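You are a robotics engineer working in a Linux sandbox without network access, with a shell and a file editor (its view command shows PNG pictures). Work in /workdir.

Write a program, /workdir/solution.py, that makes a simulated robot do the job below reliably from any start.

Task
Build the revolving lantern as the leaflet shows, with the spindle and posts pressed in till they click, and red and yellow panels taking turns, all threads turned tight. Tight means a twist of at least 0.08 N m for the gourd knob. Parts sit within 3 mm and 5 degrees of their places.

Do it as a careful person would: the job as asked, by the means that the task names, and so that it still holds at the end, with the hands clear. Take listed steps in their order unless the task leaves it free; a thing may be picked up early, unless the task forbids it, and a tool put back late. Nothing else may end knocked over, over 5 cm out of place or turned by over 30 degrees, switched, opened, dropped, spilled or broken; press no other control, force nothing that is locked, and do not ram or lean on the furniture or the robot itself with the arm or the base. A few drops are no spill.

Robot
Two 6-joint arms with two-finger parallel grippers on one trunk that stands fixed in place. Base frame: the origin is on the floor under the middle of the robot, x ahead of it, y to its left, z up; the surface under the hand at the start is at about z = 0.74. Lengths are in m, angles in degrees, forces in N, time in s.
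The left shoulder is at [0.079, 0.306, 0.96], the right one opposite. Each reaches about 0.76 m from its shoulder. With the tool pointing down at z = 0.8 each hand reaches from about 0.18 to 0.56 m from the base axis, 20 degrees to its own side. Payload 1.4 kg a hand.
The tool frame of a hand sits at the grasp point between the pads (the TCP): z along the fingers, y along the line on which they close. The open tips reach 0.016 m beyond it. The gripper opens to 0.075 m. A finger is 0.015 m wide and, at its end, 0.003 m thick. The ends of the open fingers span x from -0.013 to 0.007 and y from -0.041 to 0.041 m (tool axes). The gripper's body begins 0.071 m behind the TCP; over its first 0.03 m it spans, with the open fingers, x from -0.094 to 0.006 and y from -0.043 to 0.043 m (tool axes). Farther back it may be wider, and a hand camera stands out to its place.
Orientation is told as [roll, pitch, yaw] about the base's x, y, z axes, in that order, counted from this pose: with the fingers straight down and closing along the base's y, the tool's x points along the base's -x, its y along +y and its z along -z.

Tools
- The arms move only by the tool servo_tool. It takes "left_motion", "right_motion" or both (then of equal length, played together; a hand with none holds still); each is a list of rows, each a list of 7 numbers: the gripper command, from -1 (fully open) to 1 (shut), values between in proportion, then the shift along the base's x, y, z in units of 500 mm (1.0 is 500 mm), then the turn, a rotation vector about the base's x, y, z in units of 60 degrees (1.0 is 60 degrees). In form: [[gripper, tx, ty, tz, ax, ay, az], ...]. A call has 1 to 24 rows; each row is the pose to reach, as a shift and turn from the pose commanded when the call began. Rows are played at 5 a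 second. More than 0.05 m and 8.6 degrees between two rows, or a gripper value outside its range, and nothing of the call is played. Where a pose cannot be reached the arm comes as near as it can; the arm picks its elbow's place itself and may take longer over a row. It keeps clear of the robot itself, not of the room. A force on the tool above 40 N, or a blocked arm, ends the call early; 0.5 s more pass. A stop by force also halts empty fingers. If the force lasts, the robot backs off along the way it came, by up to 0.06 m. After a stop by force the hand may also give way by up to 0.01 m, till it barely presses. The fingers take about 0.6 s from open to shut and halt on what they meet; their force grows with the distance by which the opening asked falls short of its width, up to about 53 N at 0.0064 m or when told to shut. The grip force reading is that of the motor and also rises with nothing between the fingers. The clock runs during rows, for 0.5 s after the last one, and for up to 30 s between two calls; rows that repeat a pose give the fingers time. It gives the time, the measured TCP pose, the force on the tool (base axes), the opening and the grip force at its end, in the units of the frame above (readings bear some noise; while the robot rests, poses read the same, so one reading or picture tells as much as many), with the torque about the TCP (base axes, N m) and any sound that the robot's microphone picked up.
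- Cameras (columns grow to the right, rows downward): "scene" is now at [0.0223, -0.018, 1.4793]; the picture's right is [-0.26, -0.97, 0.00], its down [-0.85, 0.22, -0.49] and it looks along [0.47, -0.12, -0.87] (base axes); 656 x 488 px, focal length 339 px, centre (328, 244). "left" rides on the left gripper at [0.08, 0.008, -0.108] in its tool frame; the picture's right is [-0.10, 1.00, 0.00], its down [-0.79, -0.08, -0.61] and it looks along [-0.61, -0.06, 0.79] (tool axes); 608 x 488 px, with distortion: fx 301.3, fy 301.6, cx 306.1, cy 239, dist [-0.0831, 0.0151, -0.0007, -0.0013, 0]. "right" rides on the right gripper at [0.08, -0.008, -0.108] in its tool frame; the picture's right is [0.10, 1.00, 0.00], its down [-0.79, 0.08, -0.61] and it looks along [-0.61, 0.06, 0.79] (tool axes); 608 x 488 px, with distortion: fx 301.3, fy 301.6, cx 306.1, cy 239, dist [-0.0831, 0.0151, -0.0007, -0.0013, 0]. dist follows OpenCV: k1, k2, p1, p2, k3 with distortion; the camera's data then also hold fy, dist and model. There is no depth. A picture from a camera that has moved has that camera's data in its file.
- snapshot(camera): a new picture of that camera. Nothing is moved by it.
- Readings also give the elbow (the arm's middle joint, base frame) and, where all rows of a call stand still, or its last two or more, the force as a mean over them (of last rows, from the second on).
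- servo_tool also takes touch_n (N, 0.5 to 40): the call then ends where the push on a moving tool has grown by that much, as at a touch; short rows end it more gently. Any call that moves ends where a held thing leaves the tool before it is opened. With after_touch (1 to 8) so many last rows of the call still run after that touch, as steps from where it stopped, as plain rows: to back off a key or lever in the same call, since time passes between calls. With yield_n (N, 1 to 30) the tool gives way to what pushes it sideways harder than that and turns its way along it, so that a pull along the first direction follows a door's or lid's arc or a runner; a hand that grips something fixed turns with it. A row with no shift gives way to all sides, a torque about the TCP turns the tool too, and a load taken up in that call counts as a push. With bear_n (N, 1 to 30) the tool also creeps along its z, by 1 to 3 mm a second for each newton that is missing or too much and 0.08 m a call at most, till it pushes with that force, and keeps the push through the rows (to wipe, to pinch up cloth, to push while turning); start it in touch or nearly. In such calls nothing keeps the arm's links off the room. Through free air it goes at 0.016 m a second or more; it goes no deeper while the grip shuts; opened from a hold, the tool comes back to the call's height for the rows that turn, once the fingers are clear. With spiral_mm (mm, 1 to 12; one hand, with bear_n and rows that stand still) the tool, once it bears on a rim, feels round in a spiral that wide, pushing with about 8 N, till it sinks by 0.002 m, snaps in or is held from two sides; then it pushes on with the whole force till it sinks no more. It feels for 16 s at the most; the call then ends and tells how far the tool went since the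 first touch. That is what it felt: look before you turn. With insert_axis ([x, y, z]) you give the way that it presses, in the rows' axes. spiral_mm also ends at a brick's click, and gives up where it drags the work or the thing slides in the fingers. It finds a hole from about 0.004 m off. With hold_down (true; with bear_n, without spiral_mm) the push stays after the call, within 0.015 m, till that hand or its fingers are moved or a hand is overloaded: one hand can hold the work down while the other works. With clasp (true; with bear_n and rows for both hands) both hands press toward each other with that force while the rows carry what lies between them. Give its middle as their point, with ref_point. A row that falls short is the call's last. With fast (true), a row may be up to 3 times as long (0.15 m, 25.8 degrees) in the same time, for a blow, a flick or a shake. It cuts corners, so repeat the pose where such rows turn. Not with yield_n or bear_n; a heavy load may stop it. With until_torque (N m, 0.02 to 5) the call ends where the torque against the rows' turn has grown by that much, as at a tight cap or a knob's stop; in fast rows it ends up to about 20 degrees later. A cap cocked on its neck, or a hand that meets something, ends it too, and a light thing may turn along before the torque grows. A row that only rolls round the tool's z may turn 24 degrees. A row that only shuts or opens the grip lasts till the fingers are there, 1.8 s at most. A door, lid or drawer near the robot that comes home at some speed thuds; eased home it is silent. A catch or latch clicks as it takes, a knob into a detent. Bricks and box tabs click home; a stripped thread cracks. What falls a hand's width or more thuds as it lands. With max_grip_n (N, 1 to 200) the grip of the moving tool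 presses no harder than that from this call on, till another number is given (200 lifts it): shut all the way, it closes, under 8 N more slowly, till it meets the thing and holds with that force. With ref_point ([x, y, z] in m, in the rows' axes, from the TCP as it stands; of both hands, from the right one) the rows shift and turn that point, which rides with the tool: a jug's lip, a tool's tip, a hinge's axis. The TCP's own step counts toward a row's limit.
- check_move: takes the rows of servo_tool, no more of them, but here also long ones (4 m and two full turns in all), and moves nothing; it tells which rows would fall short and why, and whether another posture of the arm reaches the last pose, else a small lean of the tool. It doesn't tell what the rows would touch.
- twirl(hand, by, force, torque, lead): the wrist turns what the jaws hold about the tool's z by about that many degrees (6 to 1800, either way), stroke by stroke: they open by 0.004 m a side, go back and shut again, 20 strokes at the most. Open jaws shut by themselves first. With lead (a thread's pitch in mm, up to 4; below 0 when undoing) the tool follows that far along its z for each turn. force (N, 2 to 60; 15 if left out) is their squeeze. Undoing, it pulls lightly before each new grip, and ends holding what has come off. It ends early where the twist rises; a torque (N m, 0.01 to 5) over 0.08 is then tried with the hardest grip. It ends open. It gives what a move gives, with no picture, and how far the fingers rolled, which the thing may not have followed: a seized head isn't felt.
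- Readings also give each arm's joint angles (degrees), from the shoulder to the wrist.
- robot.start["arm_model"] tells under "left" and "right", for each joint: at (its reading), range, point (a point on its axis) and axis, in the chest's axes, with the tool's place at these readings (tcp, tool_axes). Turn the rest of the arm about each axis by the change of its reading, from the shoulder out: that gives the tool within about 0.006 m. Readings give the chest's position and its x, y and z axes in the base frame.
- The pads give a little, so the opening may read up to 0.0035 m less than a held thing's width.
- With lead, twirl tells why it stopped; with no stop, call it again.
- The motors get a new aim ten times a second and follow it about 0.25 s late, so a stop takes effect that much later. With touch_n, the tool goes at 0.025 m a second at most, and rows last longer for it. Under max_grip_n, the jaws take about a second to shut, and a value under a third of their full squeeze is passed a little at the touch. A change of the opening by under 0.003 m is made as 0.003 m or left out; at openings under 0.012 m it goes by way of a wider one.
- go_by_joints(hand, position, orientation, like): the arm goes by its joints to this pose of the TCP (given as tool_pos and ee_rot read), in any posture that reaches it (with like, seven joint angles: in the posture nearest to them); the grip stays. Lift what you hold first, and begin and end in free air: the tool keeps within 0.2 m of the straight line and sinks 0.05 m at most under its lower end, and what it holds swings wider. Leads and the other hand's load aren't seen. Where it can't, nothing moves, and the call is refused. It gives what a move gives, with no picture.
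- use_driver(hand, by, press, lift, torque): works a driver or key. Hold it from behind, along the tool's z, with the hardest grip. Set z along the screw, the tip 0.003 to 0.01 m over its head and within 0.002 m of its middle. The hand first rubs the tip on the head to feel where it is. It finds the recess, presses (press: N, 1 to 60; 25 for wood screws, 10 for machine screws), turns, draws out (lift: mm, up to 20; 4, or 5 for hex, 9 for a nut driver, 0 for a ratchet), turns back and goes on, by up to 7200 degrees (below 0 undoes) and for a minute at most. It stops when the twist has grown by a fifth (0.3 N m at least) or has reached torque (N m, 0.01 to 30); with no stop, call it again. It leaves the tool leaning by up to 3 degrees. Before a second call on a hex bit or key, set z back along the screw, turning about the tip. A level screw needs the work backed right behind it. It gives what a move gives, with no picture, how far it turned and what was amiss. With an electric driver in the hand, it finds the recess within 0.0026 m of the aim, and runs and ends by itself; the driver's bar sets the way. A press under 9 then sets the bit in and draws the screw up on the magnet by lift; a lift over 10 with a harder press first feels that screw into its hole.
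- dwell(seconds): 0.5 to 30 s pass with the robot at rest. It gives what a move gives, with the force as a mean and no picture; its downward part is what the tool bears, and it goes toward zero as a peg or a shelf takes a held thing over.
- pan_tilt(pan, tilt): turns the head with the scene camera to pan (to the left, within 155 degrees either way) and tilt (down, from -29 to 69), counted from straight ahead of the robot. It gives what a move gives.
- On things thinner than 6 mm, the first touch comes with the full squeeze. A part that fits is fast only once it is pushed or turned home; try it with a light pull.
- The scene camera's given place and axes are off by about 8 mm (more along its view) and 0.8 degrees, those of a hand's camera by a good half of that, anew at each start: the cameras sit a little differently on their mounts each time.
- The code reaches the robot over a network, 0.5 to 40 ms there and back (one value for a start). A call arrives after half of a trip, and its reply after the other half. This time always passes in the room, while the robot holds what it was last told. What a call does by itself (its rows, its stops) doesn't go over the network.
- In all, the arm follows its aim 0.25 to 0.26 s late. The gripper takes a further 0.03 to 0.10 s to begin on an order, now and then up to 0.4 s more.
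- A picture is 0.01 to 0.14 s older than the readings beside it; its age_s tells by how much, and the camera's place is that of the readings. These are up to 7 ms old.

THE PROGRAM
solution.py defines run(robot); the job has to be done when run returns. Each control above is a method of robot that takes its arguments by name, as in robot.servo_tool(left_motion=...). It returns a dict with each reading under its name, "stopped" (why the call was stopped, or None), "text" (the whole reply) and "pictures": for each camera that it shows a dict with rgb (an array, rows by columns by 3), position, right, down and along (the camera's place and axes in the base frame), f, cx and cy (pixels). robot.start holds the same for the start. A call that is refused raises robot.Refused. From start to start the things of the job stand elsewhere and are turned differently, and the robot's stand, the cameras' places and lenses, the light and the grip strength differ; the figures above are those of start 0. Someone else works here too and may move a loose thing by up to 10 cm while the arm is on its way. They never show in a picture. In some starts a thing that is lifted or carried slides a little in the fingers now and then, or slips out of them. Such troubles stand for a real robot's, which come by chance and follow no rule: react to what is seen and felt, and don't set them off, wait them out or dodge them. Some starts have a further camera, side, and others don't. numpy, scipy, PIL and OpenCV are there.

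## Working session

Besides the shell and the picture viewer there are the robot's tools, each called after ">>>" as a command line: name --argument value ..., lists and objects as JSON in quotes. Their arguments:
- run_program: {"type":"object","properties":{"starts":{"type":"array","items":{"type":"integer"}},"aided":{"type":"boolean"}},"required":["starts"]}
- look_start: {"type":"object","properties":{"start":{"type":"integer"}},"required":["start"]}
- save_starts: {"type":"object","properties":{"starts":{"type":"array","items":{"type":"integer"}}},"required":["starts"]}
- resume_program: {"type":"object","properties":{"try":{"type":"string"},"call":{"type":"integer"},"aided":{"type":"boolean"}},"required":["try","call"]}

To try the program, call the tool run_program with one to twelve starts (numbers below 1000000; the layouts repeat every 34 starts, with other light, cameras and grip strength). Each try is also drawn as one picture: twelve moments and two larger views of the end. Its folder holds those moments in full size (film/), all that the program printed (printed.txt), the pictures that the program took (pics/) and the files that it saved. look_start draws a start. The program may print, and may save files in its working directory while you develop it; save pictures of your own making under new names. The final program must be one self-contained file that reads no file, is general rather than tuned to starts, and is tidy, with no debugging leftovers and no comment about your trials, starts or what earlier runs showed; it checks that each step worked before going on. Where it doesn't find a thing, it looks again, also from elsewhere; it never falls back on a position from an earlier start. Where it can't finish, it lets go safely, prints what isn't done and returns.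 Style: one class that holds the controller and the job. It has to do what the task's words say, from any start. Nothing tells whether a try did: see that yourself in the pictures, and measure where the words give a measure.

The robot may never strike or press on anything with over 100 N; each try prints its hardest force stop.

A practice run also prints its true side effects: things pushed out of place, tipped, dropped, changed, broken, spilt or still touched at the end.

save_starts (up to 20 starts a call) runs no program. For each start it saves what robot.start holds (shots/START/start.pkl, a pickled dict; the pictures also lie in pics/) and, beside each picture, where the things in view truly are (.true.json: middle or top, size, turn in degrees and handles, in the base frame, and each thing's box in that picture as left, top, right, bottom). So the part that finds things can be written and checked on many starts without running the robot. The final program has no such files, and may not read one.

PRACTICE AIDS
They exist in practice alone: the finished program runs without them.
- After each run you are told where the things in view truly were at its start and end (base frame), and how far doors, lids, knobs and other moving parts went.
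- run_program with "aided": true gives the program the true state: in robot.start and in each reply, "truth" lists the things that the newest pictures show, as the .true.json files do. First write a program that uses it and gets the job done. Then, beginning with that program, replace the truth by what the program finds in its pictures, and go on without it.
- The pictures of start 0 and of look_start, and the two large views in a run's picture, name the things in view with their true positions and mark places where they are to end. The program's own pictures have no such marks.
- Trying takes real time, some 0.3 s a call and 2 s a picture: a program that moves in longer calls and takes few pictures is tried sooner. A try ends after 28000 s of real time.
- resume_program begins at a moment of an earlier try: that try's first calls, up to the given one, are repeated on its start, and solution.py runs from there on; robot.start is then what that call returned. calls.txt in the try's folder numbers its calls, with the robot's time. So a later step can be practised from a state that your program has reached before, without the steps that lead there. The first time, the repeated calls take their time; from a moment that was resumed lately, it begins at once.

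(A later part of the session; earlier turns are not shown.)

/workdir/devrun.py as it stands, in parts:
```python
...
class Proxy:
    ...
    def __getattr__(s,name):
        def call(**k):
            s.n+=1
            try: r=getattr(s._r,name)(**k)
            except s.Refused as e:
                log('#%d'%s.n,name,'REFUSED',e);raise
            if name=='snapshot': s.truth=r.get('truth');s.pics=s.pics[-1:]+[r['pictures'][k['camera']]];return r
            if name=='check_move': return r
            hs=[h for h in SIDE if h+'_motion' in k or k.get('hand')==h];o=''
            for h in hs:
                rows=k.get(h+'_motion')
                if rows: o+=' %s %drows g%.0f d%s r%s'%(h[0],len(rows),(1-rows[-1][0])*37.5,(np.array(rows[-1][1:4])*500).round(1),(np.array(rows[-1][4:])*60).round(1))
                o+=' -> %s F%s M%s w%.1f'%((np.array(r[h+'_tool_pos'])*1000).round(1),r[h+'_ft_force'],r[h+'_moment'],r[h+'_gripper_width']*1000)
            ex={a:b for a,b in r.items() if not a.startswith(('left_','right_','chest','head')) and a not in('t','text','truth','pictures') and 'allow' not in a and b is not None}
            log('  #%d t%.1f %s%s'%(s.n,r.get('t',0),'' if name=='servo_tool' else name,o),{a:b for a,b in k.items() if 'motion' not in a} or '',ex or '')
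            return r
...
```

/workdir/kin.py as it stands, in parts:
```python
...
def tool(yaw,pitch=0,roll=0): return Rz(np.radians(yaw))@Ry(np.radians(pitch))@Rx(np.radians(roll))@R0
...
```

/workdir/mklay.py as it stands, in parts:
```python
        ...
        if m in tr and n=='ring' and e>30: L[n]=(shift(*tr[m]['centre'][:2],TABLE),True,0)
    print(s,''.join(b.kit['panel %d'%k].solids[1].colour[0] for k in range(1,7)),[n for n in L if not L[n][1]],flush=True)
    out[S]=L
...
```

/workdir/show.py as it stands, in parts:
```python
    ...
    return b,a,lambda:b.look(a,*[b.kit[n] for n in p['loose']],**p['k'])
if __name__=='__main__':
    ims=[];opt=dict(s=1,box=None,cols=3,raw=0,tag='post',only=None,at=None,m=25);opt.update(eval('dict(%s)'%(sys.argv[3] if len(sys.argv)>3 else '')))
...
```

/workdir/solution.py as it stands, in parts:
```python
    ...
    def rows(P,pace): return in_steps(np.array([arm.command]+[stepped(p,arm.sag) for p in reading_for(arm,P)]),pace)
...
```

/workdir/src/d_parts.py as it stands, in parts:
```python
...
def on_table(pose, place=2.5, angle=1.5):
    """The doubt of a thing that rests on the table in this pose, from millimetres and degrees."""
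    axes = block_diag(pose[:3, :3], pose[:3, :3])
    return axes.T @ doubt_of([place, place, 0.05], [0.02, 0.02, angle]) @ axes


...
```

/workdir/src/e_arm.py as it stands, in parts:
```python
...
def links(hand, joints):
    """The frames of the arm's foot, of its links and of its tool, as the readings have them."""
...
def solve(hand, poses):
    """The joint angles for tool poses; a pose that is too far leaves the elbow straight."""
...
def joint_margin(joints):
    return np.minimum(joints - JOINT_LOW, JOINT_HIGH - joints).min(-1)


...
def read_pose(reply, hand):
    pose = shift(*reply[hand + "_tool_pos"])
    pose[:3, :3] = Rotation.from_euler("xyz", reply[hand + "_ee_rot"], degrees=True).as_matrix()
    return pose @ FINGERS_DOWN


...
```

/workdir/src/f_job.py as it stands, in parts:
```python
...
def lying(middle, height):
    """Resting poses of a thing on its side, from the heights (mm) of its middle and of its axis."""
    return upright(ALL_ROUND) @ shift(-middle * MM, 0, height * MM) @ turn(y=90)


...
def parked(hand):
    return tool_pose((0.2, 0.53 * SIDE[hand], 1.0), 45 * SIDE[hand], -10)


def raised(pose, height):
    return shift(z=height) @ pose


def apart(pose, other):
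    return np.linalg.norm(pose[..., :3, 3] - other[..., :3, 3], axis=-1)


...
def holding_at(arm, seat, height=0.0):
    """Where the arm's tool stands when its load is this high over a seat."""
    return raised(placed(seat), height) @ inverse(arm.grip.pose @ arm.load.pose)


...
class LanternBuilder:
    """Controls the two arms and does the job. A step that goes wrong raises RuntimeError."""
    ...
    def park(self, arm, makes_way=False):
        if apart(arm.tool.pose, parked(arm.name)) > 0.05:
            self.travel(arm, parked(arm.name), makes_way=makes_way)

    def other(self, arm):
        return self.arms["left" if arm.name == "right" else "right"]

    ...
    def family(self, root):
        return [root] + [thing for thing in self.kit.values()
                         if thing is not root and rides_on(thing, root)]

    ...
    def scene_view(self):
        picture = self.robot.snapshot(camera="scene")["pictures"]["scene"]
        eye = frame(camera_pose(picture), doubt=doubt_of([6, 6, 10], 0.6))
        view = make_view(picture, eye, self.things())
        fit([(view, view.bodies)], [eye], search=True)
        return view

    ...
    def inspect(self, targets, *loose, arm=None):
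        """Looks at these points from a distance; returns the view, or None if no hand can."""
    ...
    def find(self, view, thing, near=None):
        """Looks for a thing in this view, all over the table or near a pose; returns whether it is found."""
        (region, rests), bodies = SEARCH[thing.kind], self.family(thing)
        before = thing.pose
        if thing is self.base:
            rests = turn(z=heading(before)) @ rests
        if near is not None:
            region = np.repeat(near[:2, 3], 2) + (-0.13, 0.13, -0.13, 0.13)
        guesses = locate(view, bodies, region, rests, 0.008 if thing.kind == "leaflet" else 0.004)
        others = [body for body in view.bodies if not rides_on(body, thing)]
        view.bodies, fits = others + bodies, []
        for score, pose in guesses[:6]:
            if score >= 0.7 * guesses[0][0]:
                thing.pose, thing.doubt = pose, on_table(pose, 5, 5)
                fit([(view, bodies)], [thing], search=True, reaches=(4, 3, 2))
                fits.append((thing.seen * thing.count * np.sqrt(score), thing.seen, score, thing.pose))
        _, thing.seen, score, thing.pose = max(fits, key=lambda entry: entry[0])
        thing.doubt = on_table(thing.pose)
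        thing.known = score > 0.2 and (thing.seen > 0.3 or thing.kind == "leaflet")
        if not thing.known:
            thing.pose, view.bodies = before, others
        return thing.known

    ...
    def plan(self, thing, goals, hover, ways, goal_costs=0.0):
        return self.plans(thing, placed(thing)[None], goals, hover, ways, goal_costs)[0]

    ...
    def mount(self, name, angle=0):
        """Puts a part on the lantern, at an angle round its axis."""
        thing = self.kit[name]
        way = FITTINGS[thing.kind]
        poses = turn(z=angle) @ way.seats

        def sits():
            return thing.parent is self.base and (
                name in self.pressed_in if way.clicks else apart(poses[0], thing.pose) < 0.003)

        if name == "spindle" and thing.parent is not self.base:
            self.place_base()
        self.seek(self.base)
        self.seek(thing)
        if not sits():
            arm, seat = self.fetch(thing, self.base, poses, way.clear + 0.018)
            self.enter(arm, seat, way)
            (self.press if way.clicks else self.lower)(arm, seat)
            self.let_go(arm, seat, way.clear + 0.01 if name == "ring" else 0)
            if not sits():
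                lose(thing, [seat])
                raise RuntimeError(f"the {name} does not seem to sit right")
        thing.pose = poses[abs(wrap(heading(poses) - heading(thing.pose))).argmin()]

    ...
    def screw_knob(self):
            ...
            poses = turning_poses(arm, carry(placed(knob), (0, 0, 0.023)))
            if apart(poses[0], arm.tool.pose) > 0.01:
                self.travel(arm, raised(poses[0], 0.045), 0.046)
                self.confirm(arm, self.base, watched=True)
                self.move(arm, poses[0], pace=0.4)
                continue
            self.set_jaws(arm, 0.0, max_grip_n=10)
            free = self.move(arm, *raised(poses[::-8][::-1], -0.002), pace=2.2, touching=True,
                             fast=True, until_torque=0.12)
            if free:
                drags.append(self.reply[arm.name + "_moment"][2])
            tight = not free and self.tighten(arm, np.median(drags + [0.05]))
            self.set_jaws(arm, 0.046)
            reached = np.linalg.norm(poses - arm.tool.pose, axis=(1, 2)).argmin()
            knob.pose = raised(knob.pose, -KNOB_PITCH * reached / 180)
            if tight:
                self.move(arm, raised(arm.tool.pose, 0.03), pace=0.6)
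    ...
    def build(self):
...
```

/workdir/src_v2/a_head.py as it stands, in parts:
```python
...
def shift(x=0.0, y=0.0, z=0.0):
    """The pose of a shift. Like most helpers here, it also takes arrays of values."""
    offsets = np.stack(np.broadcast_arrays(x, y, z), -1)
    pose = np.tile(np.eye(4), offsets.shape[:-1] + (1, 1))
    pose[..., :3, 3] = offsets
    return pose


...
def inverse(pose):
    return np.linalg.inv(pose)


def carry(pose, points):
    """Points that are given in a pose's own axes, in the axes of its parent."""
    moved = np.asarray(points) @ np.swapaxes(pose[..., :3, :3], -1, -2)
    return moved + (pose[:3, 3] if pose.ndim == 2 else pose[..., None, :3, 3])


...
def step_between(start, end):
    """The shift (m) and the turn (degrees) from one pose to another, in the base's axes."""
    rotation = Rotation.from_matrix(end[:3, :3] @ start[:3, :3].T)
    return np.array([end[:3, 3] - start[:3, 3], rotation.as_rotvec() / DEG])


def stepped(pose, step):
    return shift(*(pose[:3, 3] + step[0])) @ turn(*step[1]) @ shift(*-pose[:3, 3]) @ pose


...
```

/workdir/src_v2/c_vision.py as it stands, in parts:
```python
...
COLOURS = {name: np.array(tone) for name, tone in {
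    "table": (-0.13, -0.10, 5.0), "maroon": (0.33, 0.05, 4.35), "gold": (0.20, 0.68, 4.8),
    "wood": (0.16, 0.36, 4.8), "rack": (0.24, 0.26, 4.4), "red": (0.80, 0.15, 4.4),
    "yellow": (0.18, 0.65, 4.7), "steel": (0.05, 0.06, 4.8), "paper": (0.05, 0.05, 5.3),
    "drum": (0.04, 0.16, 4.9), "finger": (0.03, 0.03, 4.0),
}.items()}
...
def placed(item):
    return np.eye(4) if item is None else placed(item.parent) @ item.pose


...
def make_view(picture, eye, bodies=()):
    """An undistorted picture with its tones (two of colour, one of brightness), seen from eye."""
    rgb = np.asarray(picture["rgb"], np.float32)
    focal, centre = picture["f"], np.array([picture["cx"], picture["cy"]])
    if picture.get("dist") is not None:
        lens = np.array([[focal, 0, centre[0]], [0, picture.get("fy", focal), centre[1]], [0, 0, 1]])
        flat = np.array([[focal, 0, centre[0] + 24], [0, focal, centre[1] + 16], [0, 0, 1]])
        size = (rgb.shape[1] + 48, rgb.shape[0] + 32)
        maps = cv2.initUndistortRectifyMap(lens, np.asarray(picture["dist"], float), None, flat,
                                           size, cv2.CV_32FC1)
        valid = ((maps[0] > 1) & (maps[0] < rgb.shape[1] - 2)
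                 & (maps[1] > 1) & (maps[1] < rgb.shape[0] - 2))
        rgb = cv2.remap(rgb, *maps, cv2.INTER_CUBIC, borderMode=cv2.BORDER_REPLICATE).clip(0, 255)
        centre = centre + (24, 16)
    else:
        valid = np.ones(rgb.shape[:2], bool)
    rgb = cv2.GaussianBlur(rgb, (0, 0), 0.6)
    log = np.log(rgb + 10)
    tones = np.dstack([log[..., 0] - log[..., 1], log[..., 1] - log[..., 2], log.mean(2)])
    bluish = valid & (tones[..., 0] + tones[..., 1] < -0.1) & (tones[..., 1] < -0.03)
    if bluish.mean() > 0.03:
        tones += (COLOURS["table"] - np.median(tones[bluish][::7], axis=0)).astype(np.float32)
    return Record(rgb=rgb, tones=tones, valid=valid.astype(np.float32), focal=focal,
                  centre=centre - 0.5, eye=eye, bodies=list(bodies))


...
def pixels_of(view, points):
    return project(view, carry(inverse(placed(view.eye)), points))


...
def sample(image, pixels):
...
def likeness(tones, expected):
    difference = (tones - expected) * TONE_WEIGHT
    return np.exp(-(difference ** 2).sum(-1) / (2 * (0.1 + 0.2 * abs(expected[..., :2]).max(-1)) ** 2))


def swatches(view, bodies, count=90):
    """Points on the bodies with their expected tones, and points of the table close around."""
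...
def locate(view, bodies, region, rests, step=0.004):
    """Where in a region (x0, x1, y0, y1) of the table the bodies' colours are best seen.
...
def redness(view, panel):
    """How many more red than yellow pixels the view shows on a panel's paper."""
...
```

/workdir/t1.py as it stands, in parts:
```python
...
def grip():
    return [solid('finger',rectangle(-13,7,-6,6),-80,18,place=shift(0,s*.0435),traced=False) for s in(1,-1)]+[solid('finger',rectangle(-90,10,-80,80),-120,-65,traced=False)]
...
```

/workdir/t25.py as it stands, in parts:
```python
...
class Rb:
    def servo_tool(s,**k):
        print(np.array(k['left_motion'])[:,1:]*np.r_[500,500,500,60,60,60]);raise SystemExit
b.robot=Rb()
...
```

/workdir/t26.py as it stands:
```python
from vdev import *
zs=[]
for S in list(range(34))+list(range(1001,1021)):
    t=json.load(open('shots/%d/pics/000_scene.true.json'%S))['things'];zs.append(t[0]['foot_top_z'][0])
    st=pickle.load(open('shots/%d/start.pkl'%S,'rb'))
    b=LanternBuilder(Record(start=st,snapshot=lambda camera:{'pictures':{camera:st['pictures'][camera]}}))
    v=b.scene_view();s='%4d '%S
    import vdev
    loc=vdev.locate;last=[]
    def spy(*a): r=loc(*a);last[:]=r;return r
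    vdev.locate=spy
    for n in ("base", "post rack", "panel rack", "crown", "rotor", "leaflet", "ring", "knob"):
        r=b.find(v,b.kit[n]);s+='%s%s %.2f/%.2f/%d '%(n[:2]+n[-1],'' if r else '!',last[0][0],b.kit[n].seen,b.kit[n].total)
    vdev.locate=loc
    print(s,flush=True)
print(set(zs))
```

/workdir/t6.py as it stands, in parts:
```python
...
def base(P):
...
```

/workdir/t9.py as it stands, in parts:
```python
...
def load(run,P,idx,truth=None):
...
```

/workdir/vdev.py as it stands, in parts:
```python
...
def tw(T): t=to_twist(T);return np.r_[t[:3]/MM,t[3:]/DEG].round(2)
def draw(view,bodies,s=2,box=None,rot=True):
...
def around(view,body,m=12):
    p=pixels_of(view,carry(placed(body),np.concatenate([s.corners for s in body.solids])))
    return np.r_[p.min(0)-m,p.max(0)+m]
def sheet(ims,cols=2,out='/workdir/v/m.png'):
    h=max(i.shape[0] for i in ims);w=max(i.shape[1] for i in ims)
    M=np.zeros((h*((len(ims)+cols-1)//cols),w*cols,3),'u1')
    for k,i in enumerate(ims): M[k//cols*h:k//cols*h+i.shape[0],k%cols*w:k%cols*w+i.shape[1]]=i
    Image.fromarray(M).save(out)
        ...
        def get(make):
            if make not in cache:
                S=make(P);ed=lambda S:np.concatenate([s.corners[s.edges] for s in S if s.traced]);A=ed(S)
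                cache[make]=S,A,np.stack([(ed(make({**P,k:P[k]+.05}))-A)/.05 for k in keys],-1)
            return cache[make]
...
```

View /workdir/v/m.png

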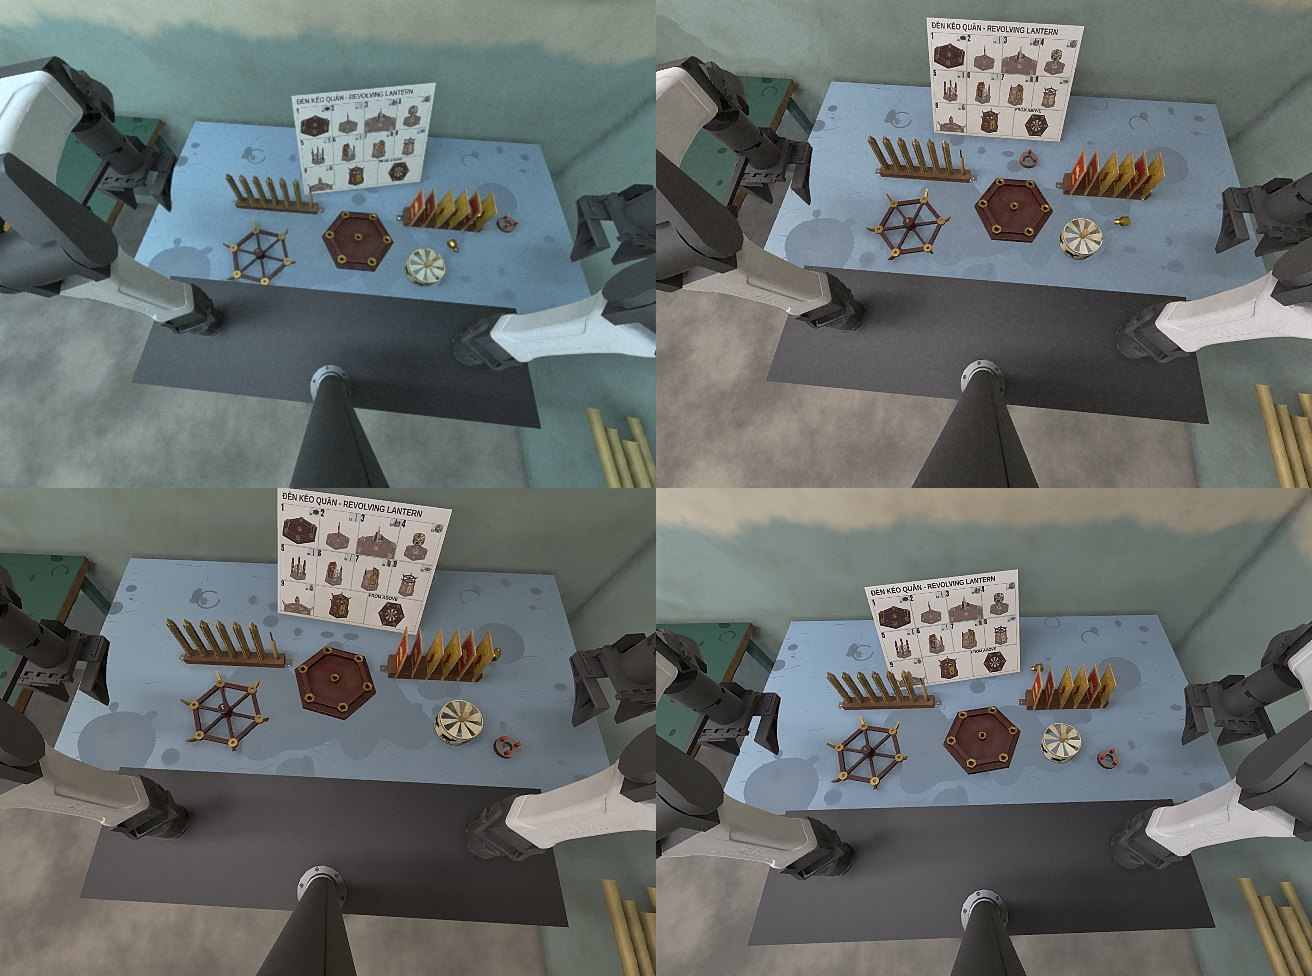

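```bash
cd /workdir; python3 - <<'EOF'
import re
p='src/c_vision.py';s=open(p).read()
s=s.replace('''    bluish = valid & (tones[..., 0] + tones[..., 1] < -0.1) & (tones[..., 1] < -0.03)
    if bluish.mean() > 0.03:
        tones += (COLOURS["table"] - np.median(tones[bluish][::7], axis=0)).astype(np.float32)
''','''    coarse = cv2.resize(tones, None, fx=0.125, fy=0.125, interpolation=cv2.INTER_AREA).reshape(-1, 3)
    blueness = -coarse @ (1, 2, 0)
    on_table_top = blueness > max(np.percentile(blueness, 96) - 0.16, 0.1)
    if on_table_top.mean() > 0.03:
        tones += (COLOURS["table"] - np.median(coarse[on_table_top], axis=0)).astype(np.float32)
''')
s+='''

def red_as_yellow(view):
    """The view as it would be if all red paper were yellow."""
    red = likeness(view.tones, COLOURS["red"]) > likeness(view.tones, COLOURS["rack"])
    tones = np.where(red[..., None], COLOURS["yellow"], view.tones)
    return Record(**{**vars(view), "tones": tones.astype(np.float32)})
'''
open(p,'w').write(s)
p='src/f_job.py';s=open(p).read()
s=s.replace('''        if near is not None:
            region = np.repeat''','''        if thing.kind == "panel rack" and not any(self.redness.values()):
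            view = red_as_yellow(view)
        if near is not None:
            region = np.repeat''')
s=s.replace('''        view.bodies, fits = others + bodies, []''','''        view.bodies[:], fits = others + bodies, []''')
s=s.replace('''            thing.pose, view.bodies = before, others''','''            thing.pose, view.bodies[:] = before, others''')
open(p,'w').write(s)
EOF
python3 t26.py | cut -c1-150
```

```text
   0 bae 0.67/0.80/281 pok 0.64/0.95/83 pak 0.47/0.69/48 crn 0.52/0.83/380 ror 0.63/0.88/58 let 0.55/0.38/203 rig 0.43/0.91/40 knb 0.52/1.00/30 
   1 bae 0.72/0.88/203 pok 0.68/0.97/62 pak 0.49/0.67/42 crn 0.40/0.86/293 ror 0.63/0.92/32 let 0.56/0.38/177 rig 0.42/0.85/32 knb 0.34/1.00/18 
   2 bae 0.71/0.91/213 pok 0.68/0.99/67 pak 0.29/0.53/43 crn 0.39/0.86/311 ror 0.51/0.84/43 let 0.50/0.39/153 rig 0.53/0.90/38 knb 0.50/0.81/15 
   3 bae 0.68/0.82/203 pok 0.66/0.88/66 pak 0.53/0.68/44 crn 0.33/0.86/269 ror 0.64/0.88/41 let 0.56/0.29/163 rig 0.48/0.94/35 knb 0.46/0.86/23 
   4 bae 0.60/0.84/255 pok 0.74/1.00/82 pak 0.54/0.73/52 crn 0.49/0.82/377 ror 0.57/0.78/42 let 0.60/0.37/197 rig 0.49/0.93/42 knb 0.49/0.97/27 
   5 bae 0.68/0.89/234 pok 0.75/0.97/76 pak 0.52/0.66/50 crn 0.45/0.87/338 ror 0.57/0.84/50 let 0.56/0.36/183 rig 0.45/0.95/39 knb 0.53/0.89/24 
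   6 bae 0.61/0.84/241 pok 0.73/1.00/78 pak 0.27/0.52/48 crn 0.36/0.88/299 ror 0.65/0.90/48 let 0.55/0.41/203 rig 0.45/0.95/41 knb 0.48/1.00/24 
   7 bae 0.73/0.90/239 pok 0.66/0.99/74 pak 0.46/0.80/49 crn 0.35/0.83/316 ror 0.63/0.87/52 let 0.56/0.39/188 rig 0.51/0.90/39 knb 0.48/0.89/19 
   8 bae 0.78/0.88/211 pok 0.66/0.86/64 pak 0.62/0.72/40 crn 0.31/0.92/267 ror 0.63/0.87/42 let 0.60/0.35/144 rig 0.45/0.86/37 knb 0.46/0.94/18 
   9 bae 0.64/0.84/263 pok 0.63/0.97/76 pak 0.57/0.71/52 crn 0.51/0.82/353 ror 0.65/0.88/46 let 0.47/0.31/179 rig 0.51/0.87/43 knb 0.25/1.00/13 
  10 bae 0.64/0.82/259 pok 0.72/0.96/71 pak 0.54/0.67/51 crn 0.45/0.85/331 ror 0.63/0.86/54 let 0.48/0.36/164 rig 0.53/0.93/43 knb! 0.13/0.59/15 
  11 bae 0.72/0.88/202 pok 0.60/0.88/56 pak 0.56/0.71/45 crn 0.24/0.91/265 ror 0.61/0.87/31 let 0.62/0.68/149 rig 0.43/0.85/34 knb 0.38/0.69/26 
  12 bae 0.59/0.83/211 pok 0.74/0.99/73 pak 0.56/0.76/41 crn 0.35/0.85/329 ror 0.51/0.77/48 let 0.60/0.33/158 rig 0.35/0.71/35 knb 0.46/1.00/24 
  13 bae 0.72/0.86/189 pok 0.63/0.81/59 pak 0.31/0.45/42 crn 0.30/0.91/243 ror 0.66/0.90/38 let 0.56/0.33/153 rig 0.42/0.89/35 knb 0.41/0.91/18 
  14 bae 0.68/0.87/203 pok 0.66/0.98/53 pak 0.59/0.71/41 crn 0.41/0.90/282 ror 0.60/0.83/33 let 0.56/0.38/130 rig 0.47/0.82/28 knb 0.43/0.95/15 
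  15 bae 0.65/0.84/253 pok 0.71/0.99/76 pak 0.50/0.61/49 crn 0.43/0.86/353 ror 0.68/0.92/48 let 0.62/0.35/203 rig 0.48/0.92/39 knb 0.49/0.83/26 
  16 bae 0.64/0.89/212 pok 0.69/0.97/64 pak! 0.19/0.49/39 crn 0.43/0.82/320 ror 0.64/0.82/46 let 0.58/0.37/147 rig 0.45/0.91/35 knb 0.41/0.78/23 
  17 bae 0.72/0.89/217 pok 0.68/0.98/61 pak 0.28/0.61/46 crn 0.53/0.90/307 ror 0.60/0.91/40 let 0.52/0.30/164 rig 0.49/0.87/32 knb 0.41/0.82/23 
  18 bae 0.73/0.89/206 pok 0.67/1.00/54 pak 0.52/0.65/40 crn 0.43/0.84/289 ror 0.61/0.89/47 let 0.53/0.41/129 rig 0.50/0.87/37 knb 0.48/0.96/21 
  19 bae 0.71/0.81/217 pok 0.72/0.91/67 pak! 0.26/0.09/33 crn 0.43/0.87/309 ror 0.56/0.82/41 let 0.59/0.38/150 rig 0.42/0.89/34 knb 0.44/0.70/24 
  20 bae 0.68/0.88/217 pok 0.67/0.92/62 pak 0.34/0.69/42 crn 0.51/0.89/310 ror 0.62/0.89/48 let 0.46/0.42/144 rig 0.40/0.85/34 knb 0.47/0.96/18 
  21 bae 0.77/0.84/271 pok 0.67/0.92/74 pak 0.62/0.69/62 crn 0.52/0.83/336 ror 0.63/0.85/60 let 0.57/0.29/181 rig! 0.25/0.17/47 knb 0.53/0.86/19 
  22 bae 0.72/0.84/220 pok 0.63/0.94/64 pak 0.56/0.66/47 crn 0.45/0.81/302 ror 0.61/0.79/47 let 0.58/0.29/190 rig 0.50/0.86/35 knb 0.45/0.95/23 
  23 bae 0.74/0.91/213 pok 0.74/0.98/61 pak 0.33/0.67/48 crn 0.40/0.90/297 ror 0.60/0.95/41 let 0.50/0.26/164 rig! 0.31/0.10/38 knb 0.47/0.96/22 
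  24 bae 0.72/0.87/272 pok 0.66/0.96/72 pak 0.55/0.55/56 crn 0.42/0.81/357 ror 0.60/0.88/43 let 0.58/0.30/209 rig 0.41/0.92/38 knb 0.50/0.78/37 
  25 bae 0.67/0.86/226 pok 0.64/0.98/65 pak 0.53/0.58/48 crn 0.46/0.87/303 ror 0.63/0.89/33 let 0.54/0.29/157 rig 0.53/0.92/38 knb! 0.19/0.85/16 
  26 bae 0.68/0.84/205 pok 0.57/0.96/57 pak 0.50/0.73/51 crn 0.42/0.87/298 ror 0.61/0.83/46 let 0.57/0.40/137 rig! 0.30/0.10/47 knb 0.52/0.82/21 
  27 bae 0.77/0.87/272 pok 0.73/1.00/81 pak 0.37/0.60/53 crn 0.50/0.80/380 ror 0.63/0.87/51 let 0.53/0.28/206 rig 0.43/0.93/43 knb! 0.13/0.27/26 
  28 bae 0.73/0.73/238 pok 0.71/0.91/69 pak 0.43/0.73/48 crn 0.43/0.86/306 ror 0.62/0.85/40 let 0.55/0.29/179 rig 0.45/0.90/41 knb 0.49/0.96/24 
  29 bae 0.64/0.86/219 pok 0.73/0.94/65 pak 0.43/0.76/45 crn 0.49/0.86/306 ror 0.63/0.89/43 let 0.44/0.16/171 rig 0.46/0.89/38 knb 0.43/0.95/21 
  30 bae 0.68/0.84/197 pok 0.65/0.87/53 pak 0.48/0.65/46 crn 0.42/0.82/302 ror 0.68/0.88/47 let 0.47/0.34/148 rig! 0.31/0.09/45 knb 0.42/0.84/16 
  31 bae 0.65/0.80/214 pok 0.66/0.94/62 pak 0.56/0.64/47 crn 0.39/0.83/304 ror 0.63/0.86/42 let 0.48/0.37/150 rig 0.50/0.92/37 knb 0.52/0.86/24 
  32 bae 0.70/0.86/210 pok 0.64/0.92/63 pak 0.24/0.61/44 crn 0.35/0.90/300 ror 0.59/0.74/39 let 0.59/0.36/183 rig 0.42/0.94/36 knb 0.37/0.94/16 
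  33 bae 0.71/0.85/239 pok 0.70/0.95/65 pak 0.53/0.65/51 crn 0.43/0.83/318 ror 0.63/0.90/43 let 0.46/0.32/194 rig 0.52/0.90/39 knb! 0.14/0.73/8 
1001 bae 0.65/0.88/193 pok 0.75/0.92/64 pak 0.53/0.73/41 crn 0.46/0.93/295 ror 0.61/0.96/30 let 0.57/0.39/161 rig 0.43/0.90/30 knb 0.44/0.90/18 
1002 bae 0.71/0.84/204 pok 0.73/0.97/64 pak 0.58/0.76/46 crn 0.50/0.83/298 ror 0.64/0.80/38 let 0.56/0.42/186 rig 0.46/0.91/35 knb 0.45/0.78/26 
1003 bae 0.68/0.88/226 pok 0.70/1.00/63 pak 0.61/0.68/50 crn 0.47/0.82/293 ror 0.65/0.93/34 let 0.55/0.47/174 rig 0.48/0.94/33 knb 0.50/0.71/24 
1004 bae 0.71/0.92/235 pok 0.65/0.97/61 pak 0.57/0.75/48 crn 0.51/0.84/307 ror 0.61/0.89/36 let 0.50/0.32/143 rig 0.49/0.95/40 knb 0.47/0.96/26 
1005 bae 0.67/0.85/250 pok 0.68/1.00/78 pak 0.35/0.81/48 crn 0.50/0.81/355 ror 0.58/0.92/42 let 0.57/0.42/180 rig 0.44/0.88/40 knb 0.49/0.96/29 
1006 bae 0.69/0.86/230 pok 0.71/0.94/65 pak 0.36/0.75/48 crn 0.41/0.83/314 ror 0.64/0.95/51 let 0.51/0.40/163 rig 0.47/0.87/40 knb 0.43/0.89/24 
1007 bae 0.72/0.83/234 pok 0.66/0.98/65 pak 0.54/0.71/49 crn 0.45/0.79/310 ror 0.64/0.88/44 let 0.56/0.33/174 rig! 0.27/0.04/49 knb 0.48/1.00/25 
1008 bae 0.69/0.76/220 pok 0.63/0.92/59 pak 0.23/0.31/45 crn 0.38/0.83/285 ror 0.62/0.77/46 let 0.54/0.28/141 rig 0.38/0.83/35 knb 0.42/0.96/26 
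1009 bae 0.69/0.73/256 pok 0.62/0.93/75 pak 0.52/0.50/52 crn 0.48/0.82/363 ror 0.62/0.94/46 let 0.56/0.28/176 rig! 0.30/0.17/46 knb 0.44/1.00/23 
1010 bae 0.73/0.82/229 pok 0.64/0.95/63 pak 0.50/0.68/47 crn 0.41/0.80/301 ror 0.66/0.85/46 let 0.56/0.29/159 rig 0.36/0.94/45 knb 0.45/0.92/23 
1011 bae 0.73/0.85/200 pok 0.57/0.87/54 pak 0.57/0.59/46 crn 0.37/0.83/274 ror 0.63/0.87/42 let 0.56/0.39/159 rig 0.52/0.85/39 knb! 0.11/0.73/17 
1012 bae 0.72/0.81/203 pok 0.58/0.89/55 pak 0.58/0.69/49 crn 0.38/0.86/282 ror 0.58/0.87/45 let 0.55/0.35/134 rig! 0.27/0.19/53 knb 0.52/0.90/29 
1013 bae 0.71/0.88/261 pok 0.70/0.97/77 pak 0.27/0.49/53 crn 0.50/0.81/367 ror 0.62/0.94/52 let 0.50/0.24/185 rig 0.46/0.87/44 knb! 0.14/0.42/25 
1014 bae 0.74/0.89/251 pok 0.63/0.99/73 pak 0.36/0.58/53 crn 0.33/0.84/338 ror 0.59/0.94/48 let 0.50/0.29/178 rig 0.48/0.87/45 knb 0.48/0.96/18 
1015 bae 0.64/0.83/211 pok 0.63/0.86/64 pak 0.41/0.70/44 crn 0.34/0.87/302 ror 0.64/0.83/40 let 0.44/0.22/156 rig 0.44/0.85/34 knb 0.36/0.80/25 
1016 bae 0.69/0.84/226 pok 0.64/0.92/61 pak 0.46/0.75/53 crn 0.40/0.83/319 ror 0.62/0.93/49 let 0.47/0.33/182 rig! 0.31/0.10/48 knb 0.48/0.96/28 
1017 bae 0.63/0.80/217 pok 0.67/0.94/62 pak 0.25/0.58/50 crn 0.39/0.80/302 ror 0.67/0.89/42 let 0.45/0.34/153 rig 0.41/0.92/36 knb 0.44/0.89/29 
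1018 bae 0.68/0.86/221 pok 0.72/0.90/72 pak 0.29/0.58/43 crn 0.42/0.86/336 ror 0.61/0.88/39 let 0.57/0.34/165 rig 0.44/0.88/41 knb 0.40/0.90/24 
1019 bae 0.71/0.90/220 pok 0.68/0.95/61 pak 0.52/0.67/52 crn 0.40/0.84/308 ror 0.61/0.88/54 let 0.47/0.35/177 rig 0.53/0.90/40 knb! 0.13/1.00/3 
1020 bae 0.65/0.83/236 pok 0.67/0.99/69 pak 0.52/0.68/44 crn 0.47/0.82/330 ror 0.67/0.85/45 let 0.58/0.28/194 rig 0.42/0.89/37 knb 0.48/0.77/21 
{0.74}
```

```bash
cd /workdir; python3 -c "
from vdev import *
import vdev
ims=[]
for S in (16,19,1008,2,8,11):
    st=pickle.load(open('shots/%d/start.pkl'%S,'rb'))
    b=LanternBuilder(Record(start=st,snapshot=lambda camera:{'pictures':{camera:st['pictures'][camera]}}))
    v=b.scene_view();t=b.kit['panel rack'];bodies=b.family(t)
    g=locate(red_as_yellow(v),bodies,*SEARCH['panel rack']);t.pose=g[0][1];v.bodies+=bodies
    tr=[x['centre'] for x in json.load(open('shots/%d/pics/000_scene.true.json'%S))['things'] if 'panel' in x['name']]
    print(S,g[0][0],t.pose[:2,3],np.mean(tr,0))
    P,T,B=swatches(v,bodies,400);got=sample(v.tones,pixels_of(v,P))
    for k in np.unique(T.round(2),axis=0):
        m=(T.round(2)==k).all(1)
        if m.sum()>20: print('   ',m.sum(),k,np.median(got[m],0))
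    ims.append(draw(v,[],4,around(v,t,40),False))
sheet(ims,3)
"
```

```text
16 0.3048037253167552 [ 0.37  -0.054] [ 0.51  -0.325  0.81 ]
    49 [0.16 0.36 4.35] [ 0.134 -0.029  4.491]
    33 [0.16 0.36 4.8 ] [0.335 0.075 4.24 ]
    73 [0.18 0.65 4.25] [0.182 0.044 4.509]
    47 [0.24 0.26 3.95] [0.185 0.063 4.459]
    198 [0.24 0.26 4.4 ] [0.363 0.074 4.188]
19 0.2894207511468236 [ 0.358 -0.114] [ 0.46  -0.425  0.81 ]
    65 [0.16 0.36 4.35] [0.368 0.078 4.246]
    26 [0.16 0.36 4.8 ] [0.207 0.069 4.595]
    98 [0.18 0.65 4.25] [0.402 0.081 4.143]
    47 [0.24 0.26 3.95] [0.378 0.065 4.231]
    164 [0.24 0.26 4.4 ] [0.361 0.077 4.227]
1008 0.2914083626483569 [ 0.382 -0.006] [ 0.51  -0.325  0.81 ]
    42 [0.16 0.36 4.35] [-0.061 -0.076  4.841]
    25 [0.16 0.36 4.8 ] [-0.02  -0.069  4.904]
    60 [0.18 0.65 4.25] [0.365 0.06  4.216]
    61 [0.24 0.26 3.95] [0.261 0.045 4.288]
    212 [0.24 0.26 4.4 ] [0.359 0.073 4.201]
2 0.2863670553068287 [ 0.454 -0.318] [ 0.46  -0.325  0.81 ]
    96 [0.16 0.36 4.35] [0.066 0.077 4.279]
    191 [0.18 0.65 4.25] [0.182 0.173 4.165]
    37 [0.24 0.26 3.95] [0.134 0.078 4.12 ]
    58 [0.24 0.26 4.4 ] [0.267 0.256 4.178]
8 0.6175299435019204 [ 0.458 -0.33 ] [ 0.46  -0.325  0.81 ]
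    100 [0.16 0.36 4.35] [0.191 0.321 4.662]
    194 [0.18 0.65 4.25] [0.293 0.537 4.412]
    42 [0.24 0.26 3.95] [0.22  0.191 4.147]
    49 [0.24 0.26 4.4 ] [0.347 0.403 3.922]
11 0.562255441679208 [ 0.47  -0.338] [ 0.46  -0.325  0.81 ]
    95 [0.16 0.36 4.35] [0.197 0.314 4.641]
    199 [0.18 0.65 4.25] [0.242 0.519 4.539]
    37 [0.24 0.26 3.95] [0.296 0.327 4.066]
    51 [0.24 0.26 4.4 ] [0.346 0.391 4.015]
```

View /workdir/v/m.png

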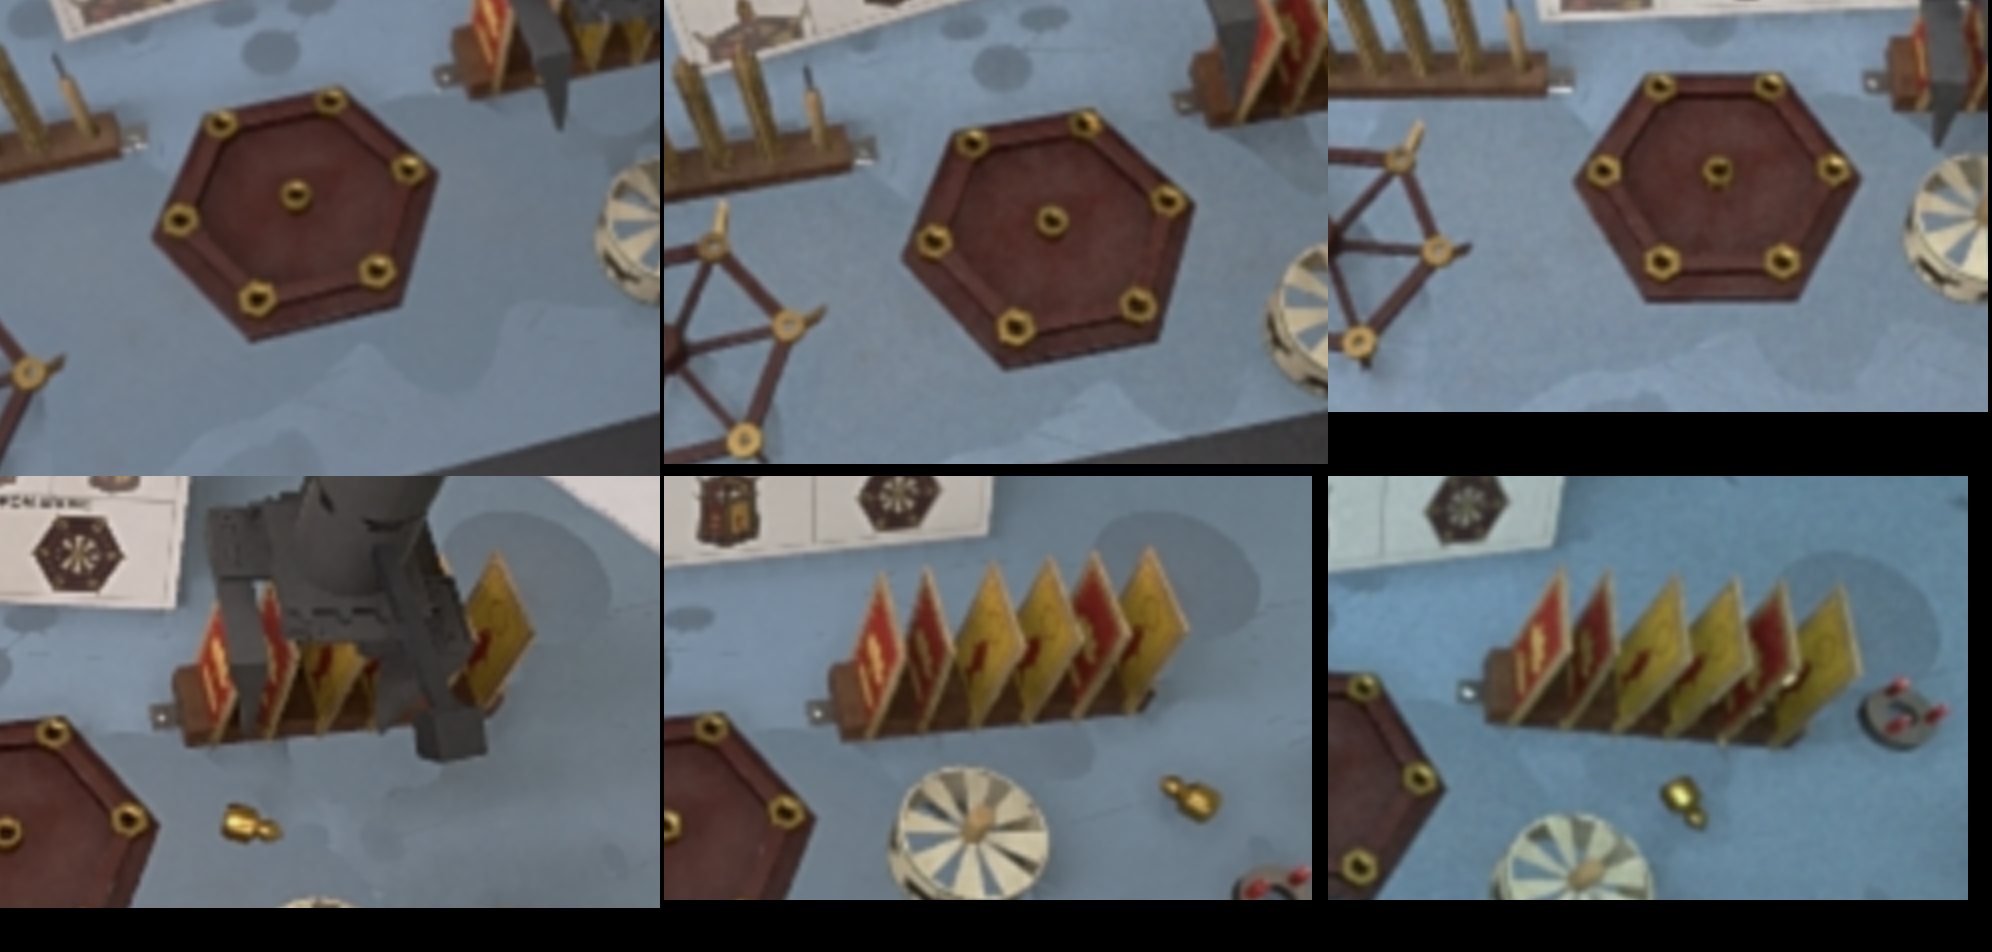

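```bash
cd /workdir; python3 - <<'EOF'
s=open('mklay.py').read()
s=s.replace("    print(s,","""    pm=[t['centre'] for t in json.load(open('shots/%d/pics/000_scene.true.json'%S))['things'] if 'panel' in t['name']]
    off=L['base'][0][:2,3]-tr['lantern base']['centre'][:2]
    for n in L:
        if L[n][2]>0: L[n][0][:2,3]-=off
    L['panel rack']=(shift(*np.mean(pm,0)[:2],TABLE),True,1)
    if S==23: L['ring']=(shift(.56,-.42,TABLE),True,0)
    if not L['knob'][1]:
        p={10:(.62,-.47),25:(.58,-.17),27:(.6,-.3),33:(.6,-.2)}[S];L['knob']=(shift(*p,TABLE)@lying(16,14)[S%24],True,0)
    print(s,""")
open('mklay.py','w').write(s)
EOF
python3 mklay.py | cut -c1-20 | tr '\n' ' '
cat > dry.py <<'EOF'
"""Offline dry run with ideal arms and eyes."""
from vdev import *
import vdev,traceback
LAY=pickle.load(open('/workdir/layouts.pkl','rb'))
class Refused(Exception): pass
class Fake:
    Refused=Refused
    def __init__(s,st): s.start=st;s.t=0;s.n=0;s.pose={h:read_pose(st,h) for h in SIDE};s.cmd=dict(s.pose);s.w={h:.075 for h in SIDE};s.turned=0;s.b=None;s.minroom=1
    def reply(s,**k):
        r=dict(stopped=None,t=s.t,**k)
        for h in SIDE:
            r[h+'_tool_pos']=s.pose[h][:3,3];r[h+'_ee_rot']=Rotation.from_matrix((s.pose[h]@FINGERS_DOWN)[:3,:3]).as_euler('xyz',degrees=True)
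            r[h+'_gripper_width']=s.w[h];r[h+'_moment']=[0,0,.4 if s.turned>2100 else .05]
        return r
    def servo_tool(s,**k):
        h='left' if 'left_motion' in k else 'right';rows=np.array(k[h+'_motion']);s.n+=1;s.t+=.2*len(rows)+.6;b=s.b;arm=b.arms[h];ex={}
        P=[s.cmd[h]]+[stepped(s.cmd[h],np.array([r[1:4]*.5,r[4:]*60])) for r in rows];f=3 if k.get('fast') else 1
        for p,q in zip(P,P[1:]):
            d=np.linalg.norm(step_between(p,q),axis=1)
            assert d[0]<=.05*f and d[1]<=8.6*f,d
        q=solve(h,np.array(P[1:]));err=apart(links(h,q)[-1],np.array(P[1:])).max()
        if err>.003 or joint_margin(q).min()<0: b.log('  unreachable',h,'%.3f %.1f'%(err,joint_margin(q).min()),[f.name for f in traceback.extract_stack()][-6:-1])
        s.cmd[h]=s.pose[h]=P[-1];o=(1-rows[-1,0])*.0375;stop=None
        if o<1e-6: o=(arm.plan.ways.width if arm.load else b.taking)-.002
        if abs(o-s.w[h])>.003 and len(rows)==1: s.t+=.5
        s.w[h]=o
        if arm.load is not None:
            L=P[-1]@arm.grip.pose@arm.load.pose
            low=carry(L,arm.load.skin)[:,2].min()-TABLE
            if low<0: s.pose[h]=raised(P[-1],-low)
            for seat in arm.plan.seats:
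                d=(L-placed(seat))[:3,3]
                if seat.parent is not None and np.hypot(*d[:2])<.02 and d[2]<0:
                    s.pose[h]=seat and placed(seat)@inverse(arm.grip.pose@arm.load.pose)
                    if d[2]<-.008: ex['heard']='snap'
        if 'until_torque' in k:
            s.turned+=abs(sum(step_between(p,q)[1][2] for p,q in zip(P,P[1:])))
            if s.turned>2100: stop='torque'
        r=s.reply(**ex);r['stopped']=stop;return r
class Dry(LanternBuilder):
    taking=.028;verbose=False
    def log(s,*a): s.lines.append(' '.join(map(str,a)))
    def hand_view(s,arm): return None
    def scene_view(s): return 'scene'
    def sort_panels(s,view):
        for k,c in enumerate('rryyry'): s.kit['panel %d'%(k+1)].solids[1].colour='red' if c=='r' else 'yellow'
    def look(s,arm,*a,**k):
        s.robot.t+=.5
        for t in s.kit.values(): t.seen=.8
        if s.kit['knob'].parent is s.kit['crown'] and s.robot.turned>2100: s.kit['knob'].pose=shift(z=KNOB_HOME)
        return 'view'
    def confirm(s,arm,thing,watched=False): s.look(arm)
    def find(s,view,thing,near=None):
        if not thing.known: thing.pose=s.lay[thing.name][0].copy();thing.known=True;thing.doubt=on_table(thing.pose)
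        return True
    def survey(s):
        for arm in s.arms.values(): s.park(arm)
        for n in s.lay: s.find(None,s.kit[n])
        s.sort_panels(None)
        for arm in s.arms.values():
            if s.inspect(s.base.pose[None,:3,3],arm=arm) is None: s.log('no view',arm.name)
    def take(s,thing,plan):
        s.taking=plan.ways.width;s.log('take',thing.name,plan.arm.name,'%.1f'%plan.cost,'t%.0f'%s.robot.t);s.costs.append((thing.name,plan.arm.name[0],plan.cost));super().take(thing,plan)
    def watch(s,arm,poses,target):
        super().watch(arm,poses,target);o=s.other(arm)
        if apart(o.tool.pose,parked(o.name))<.05: s.log('  no watcher for',arm.load.name)
    def attempt(s,step,*a,**k):
        def w(*a):
            try: step(*a)
            except RuntimeError as e: s.log('  TROUBLE',a,e,[f.name for f in traceback.extract_tb(e.__traceback__)][2:]);raise
        return super().attempt(w,*a,**{**k,'tries':min(k.get('tries',2),2)})
def make(S,lay=None):
    st=pickle.load(open('/workdir/shots/%d/start.pkl'%S,'rb'));r=Fake(st);b=Dry(r);r.b=b;b.lay=lay or LAY[S%34];b.lines=[];b.costs=[];return b
if __name__=='__main__':
    import io,contextlib
    for S in eval(sys.argv[1]):
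        b=make(S);t0=time.time();o=io.StringIO()
        with contextlib.redirect_stdout(o): b.build()
        print(S,o.getvalue().split('\n')[-2][:70],'sim %.0f cpu %.0f calls %d'%(b.robot.t,time.time()-t0,b.robot.n),'base',tw(b.base.pose)[[0,1,5]].round(),
              ' '.join('%s%s:%s%.0f'%(n[:2],n[-1] if ' ' in n else '',h,c) for n,h,c in b.costs if c>4 or n in('base','knob','ring')),flush=True)
        for l in dict.fromkeys(b.lines):
            if l.startswith(('  ','no')) or len(sys.argv)>2: print('   ',l[:190])
EOF
OMP_NUM_THREADS=1 python3 dry.py "[5]" v
```

```text
 0 5s base [ 0.4  -0  1 4s base [ 0.35 -0  2 4s base [ 0.36 -0  3 5s base [ 0.31 -0  4 5s base [ 0.43 -0  5 5s base [ 0.37 -0  6 5s base [ 0.36 -0  7 5s base [ 0.37 -0  8 5s base [ 0.35 -0  9 5s base [ 0.45 -0 10 5s base [0.44 0.0 11 5s base [ 0.36 -0 12 6s base [ 0.41 -0 13 5s base [ 0.37 -0 14 6s base [ 0.42 -0 15 6s base [ 0.37 -0 16 6s base [ 0.41 -0 17 5s base [ 0.41 -0 18 5s base [0.35 0.0 19 7s base [ 0.35 -0 20 6s base [ 0.38 -0 21 6s base [0.36 0.  22 6s base [ 0.41 -0 23 6s base [ 0.37 -0 24 6s base [ 0.34 -0 25 5s base [ 0.38 -0 26 6s base [ 0.4  -0 27 6s base [ 0.37 -0 28 5s base [ 0.39 -0 29 6s base [ 0.41 -0 30 5s base [0.41 0.0 31 6s base [ 0.43 -0 32 6s base [ 0.29 -0 33 5s base [0.36 0.0 5 Not done: the job has stopped before the spindle is fitted; the later  sim 87 cpu 1 calls 49 base [320. -60. -18.] ba:r0
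    take base right 0.3 t17
    take spindle left 1.5 t29
      TROUBLE ('spindle',) the spindle does not click in ['press']
      TROUBLE ('spindle',) no hand can bring the base to its place ['place_base', 'prepare']
      no watcher for spindle
```

```bash
cd /workdir; python3 - <<'EOF'
p='src/f_job.py';s=open(p).read()
s=s.replace('''        if name == "spindle" and thing.parent is not self.base:
''','''        if name == "spindle" and thing.parent is self.kit["post rack"]:
''')
open(p,'w').write(s)
s=open('dry.py').read()
s=s.replace("np.hypot(*d[:2])<.02 and d[2]<0","np.hypot(*d[:2])<(.05 if seat is arm.plan.seats[-1] and seat.parent is b.base else .005) and -.06<d[2]<0")
open('dry.py','w').write(s)
EOF
export OMP_NUM_THREADS=1; python3 dry.py "[5]" v
```

```text
5 Not done: the job has stopped before the spindle is fitted; the later  sim 107 cpu 1 calls 67 base [320. -60. -18.] ba:r0
    take base right 0.3 t17
    take spindle left 1.5 t29
      TROUBLE ('spindle',) the spindle does not click in ['press']
      no watcher for spindle
```

```bash
cd /workdir; export OMP_NUM_THREADS=1; cat > t27.py <<'EOF'
from dry import *
b=make(5)
def spy(f):
    def g(arm,seat):
        sv=b.servo
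        def servo(a,c,**k):
            r=sv(a,c,**k);print(tw(inverse(placed(seat))@placed(a.load)),tw(inverse(a.read)@a.command),b.clicked,r,b.reply.get('heard'));return r
        b.servo=servo
        try: f(arm,seat)
        finally: sys.exit()
    return g
b.press=spy(b.press);b.build()
EOF
python3 t27.py
```

```text
[ 0. -0.  0. -0. -0.  0.] [1.5  0.   3.71 0.   0.   0.  ] False True None
[-53.66   5.78 -17.56   0.99   9.4   -0.05] [ 4.37 -0.34 19.55  0.    0.    0.  ] False True None
[-74.14   8.03 -17.33   1.31  12.47  -0.06] [ 8.01 -1.09 47.75  0.    0.    0.  ] False True None
[-93.57  10.14 -17.09   1.64  15.59  -0.07] [ 6.51 -1.64 58.01  0.    0.    0.  ] False True None
[-113.28   12.29  -16.86    1.96   18.7    -0.07] [ 3.87 -2.26 67.38  0.    0.    0.  ] False True None
[-133.22   14.47  -16.63    2.29   21.81   -0.07] [ 0.24 -2.93 75.75  0.    0.    0.  ] False True None
[-153.36   16.68  -16.41    2.61   24.91   -0.07] [-4.25 -3.64 83.03  0.    0.    0.  ] False True None
[-173.64   18.9   -16.19    2.93   28.01   -0.07] [-9.42 -4.38 89.14  0.    0.    0.  ] False True None
[-194.02   21.13  -15.98    3.25   31.1    -0.06] [-15.11  -5.11  94.03   0.     0.     0.  ] False True None
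[-214.44   23.37  -15.77    3.56   34.18   -0.05] [-21.15  -5.83  97.66   0.     0.     0.  ] False True None
[-234.86   25.6   -15.58    3.88   37.25   -0.04] [-27.37  -6.53 100.02   0.     0.     0.  ] False True None
[ 0. -0.  0. -0. -0.  0.] [ 0. -0.  0.  0.  0.  0.] False True None
```

```bash
cd /workdir; export OMP_NUM_THREADS=1; python3 - <<'EOF'
s=open('dry.py').read()
a=s.index("            for seat in arm.plan.seats:");b=s.index("        if 'until_torque'")
s=s[:a]+'''            for seat in arm.plan.seats:
                H=holding_at(arm,seat);d=(P[-1]-H)[:3,3]
                if seat.parent is not None and d[2]<0 and apart(P[0],H)<.15 and (np.hypot(*d[:2])<.005 or apart(was,H)<.001):
                    s.pose[h]=H
                    if d[2]<-.008: ex['heard']='snap'
'''+s[b:]
s=s.replace("s.cmd[h]=s.pose[h]=P[-1];","was=s.pose[h];s.cmd[h]=s.pose[h]=P[-1];")
open('dry.py','w').write(s)
EOF
python3 dry.py "[5]" v
```

```text
5 Not done: the job has stopped before red panel 1 is fitted; the later  sim 289 cpu 4 calls 175 base [320. -60. -18.] ba:r0 ri:r7 pa1:r4 pa1:r4
    take base right 0.3 t17
    take spindle left 1.5 t29
    take ring right 7.4 t60
    take rotor right 0.7 t87
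    take post 1 left 0.6 t112
    take post 2 left 0.7 t140
    take post 3 left 0.7 t161
    take post 4 left 0.8 t184
    take post 5 left 0.9 t210
    take post 6 left 1.3 t236
      unreachable left 0.000 -2.3 ['mount', 'let_go', 'withdraw', 'move', 'servo']
    take panel 1 right 4.1 t263
      TROUBLE ('panel 1', np.int64(30)) the fingers have missed the panel 1 ['fetch', 'take', 'take']
    take panel 1 right 4.1 t278
```

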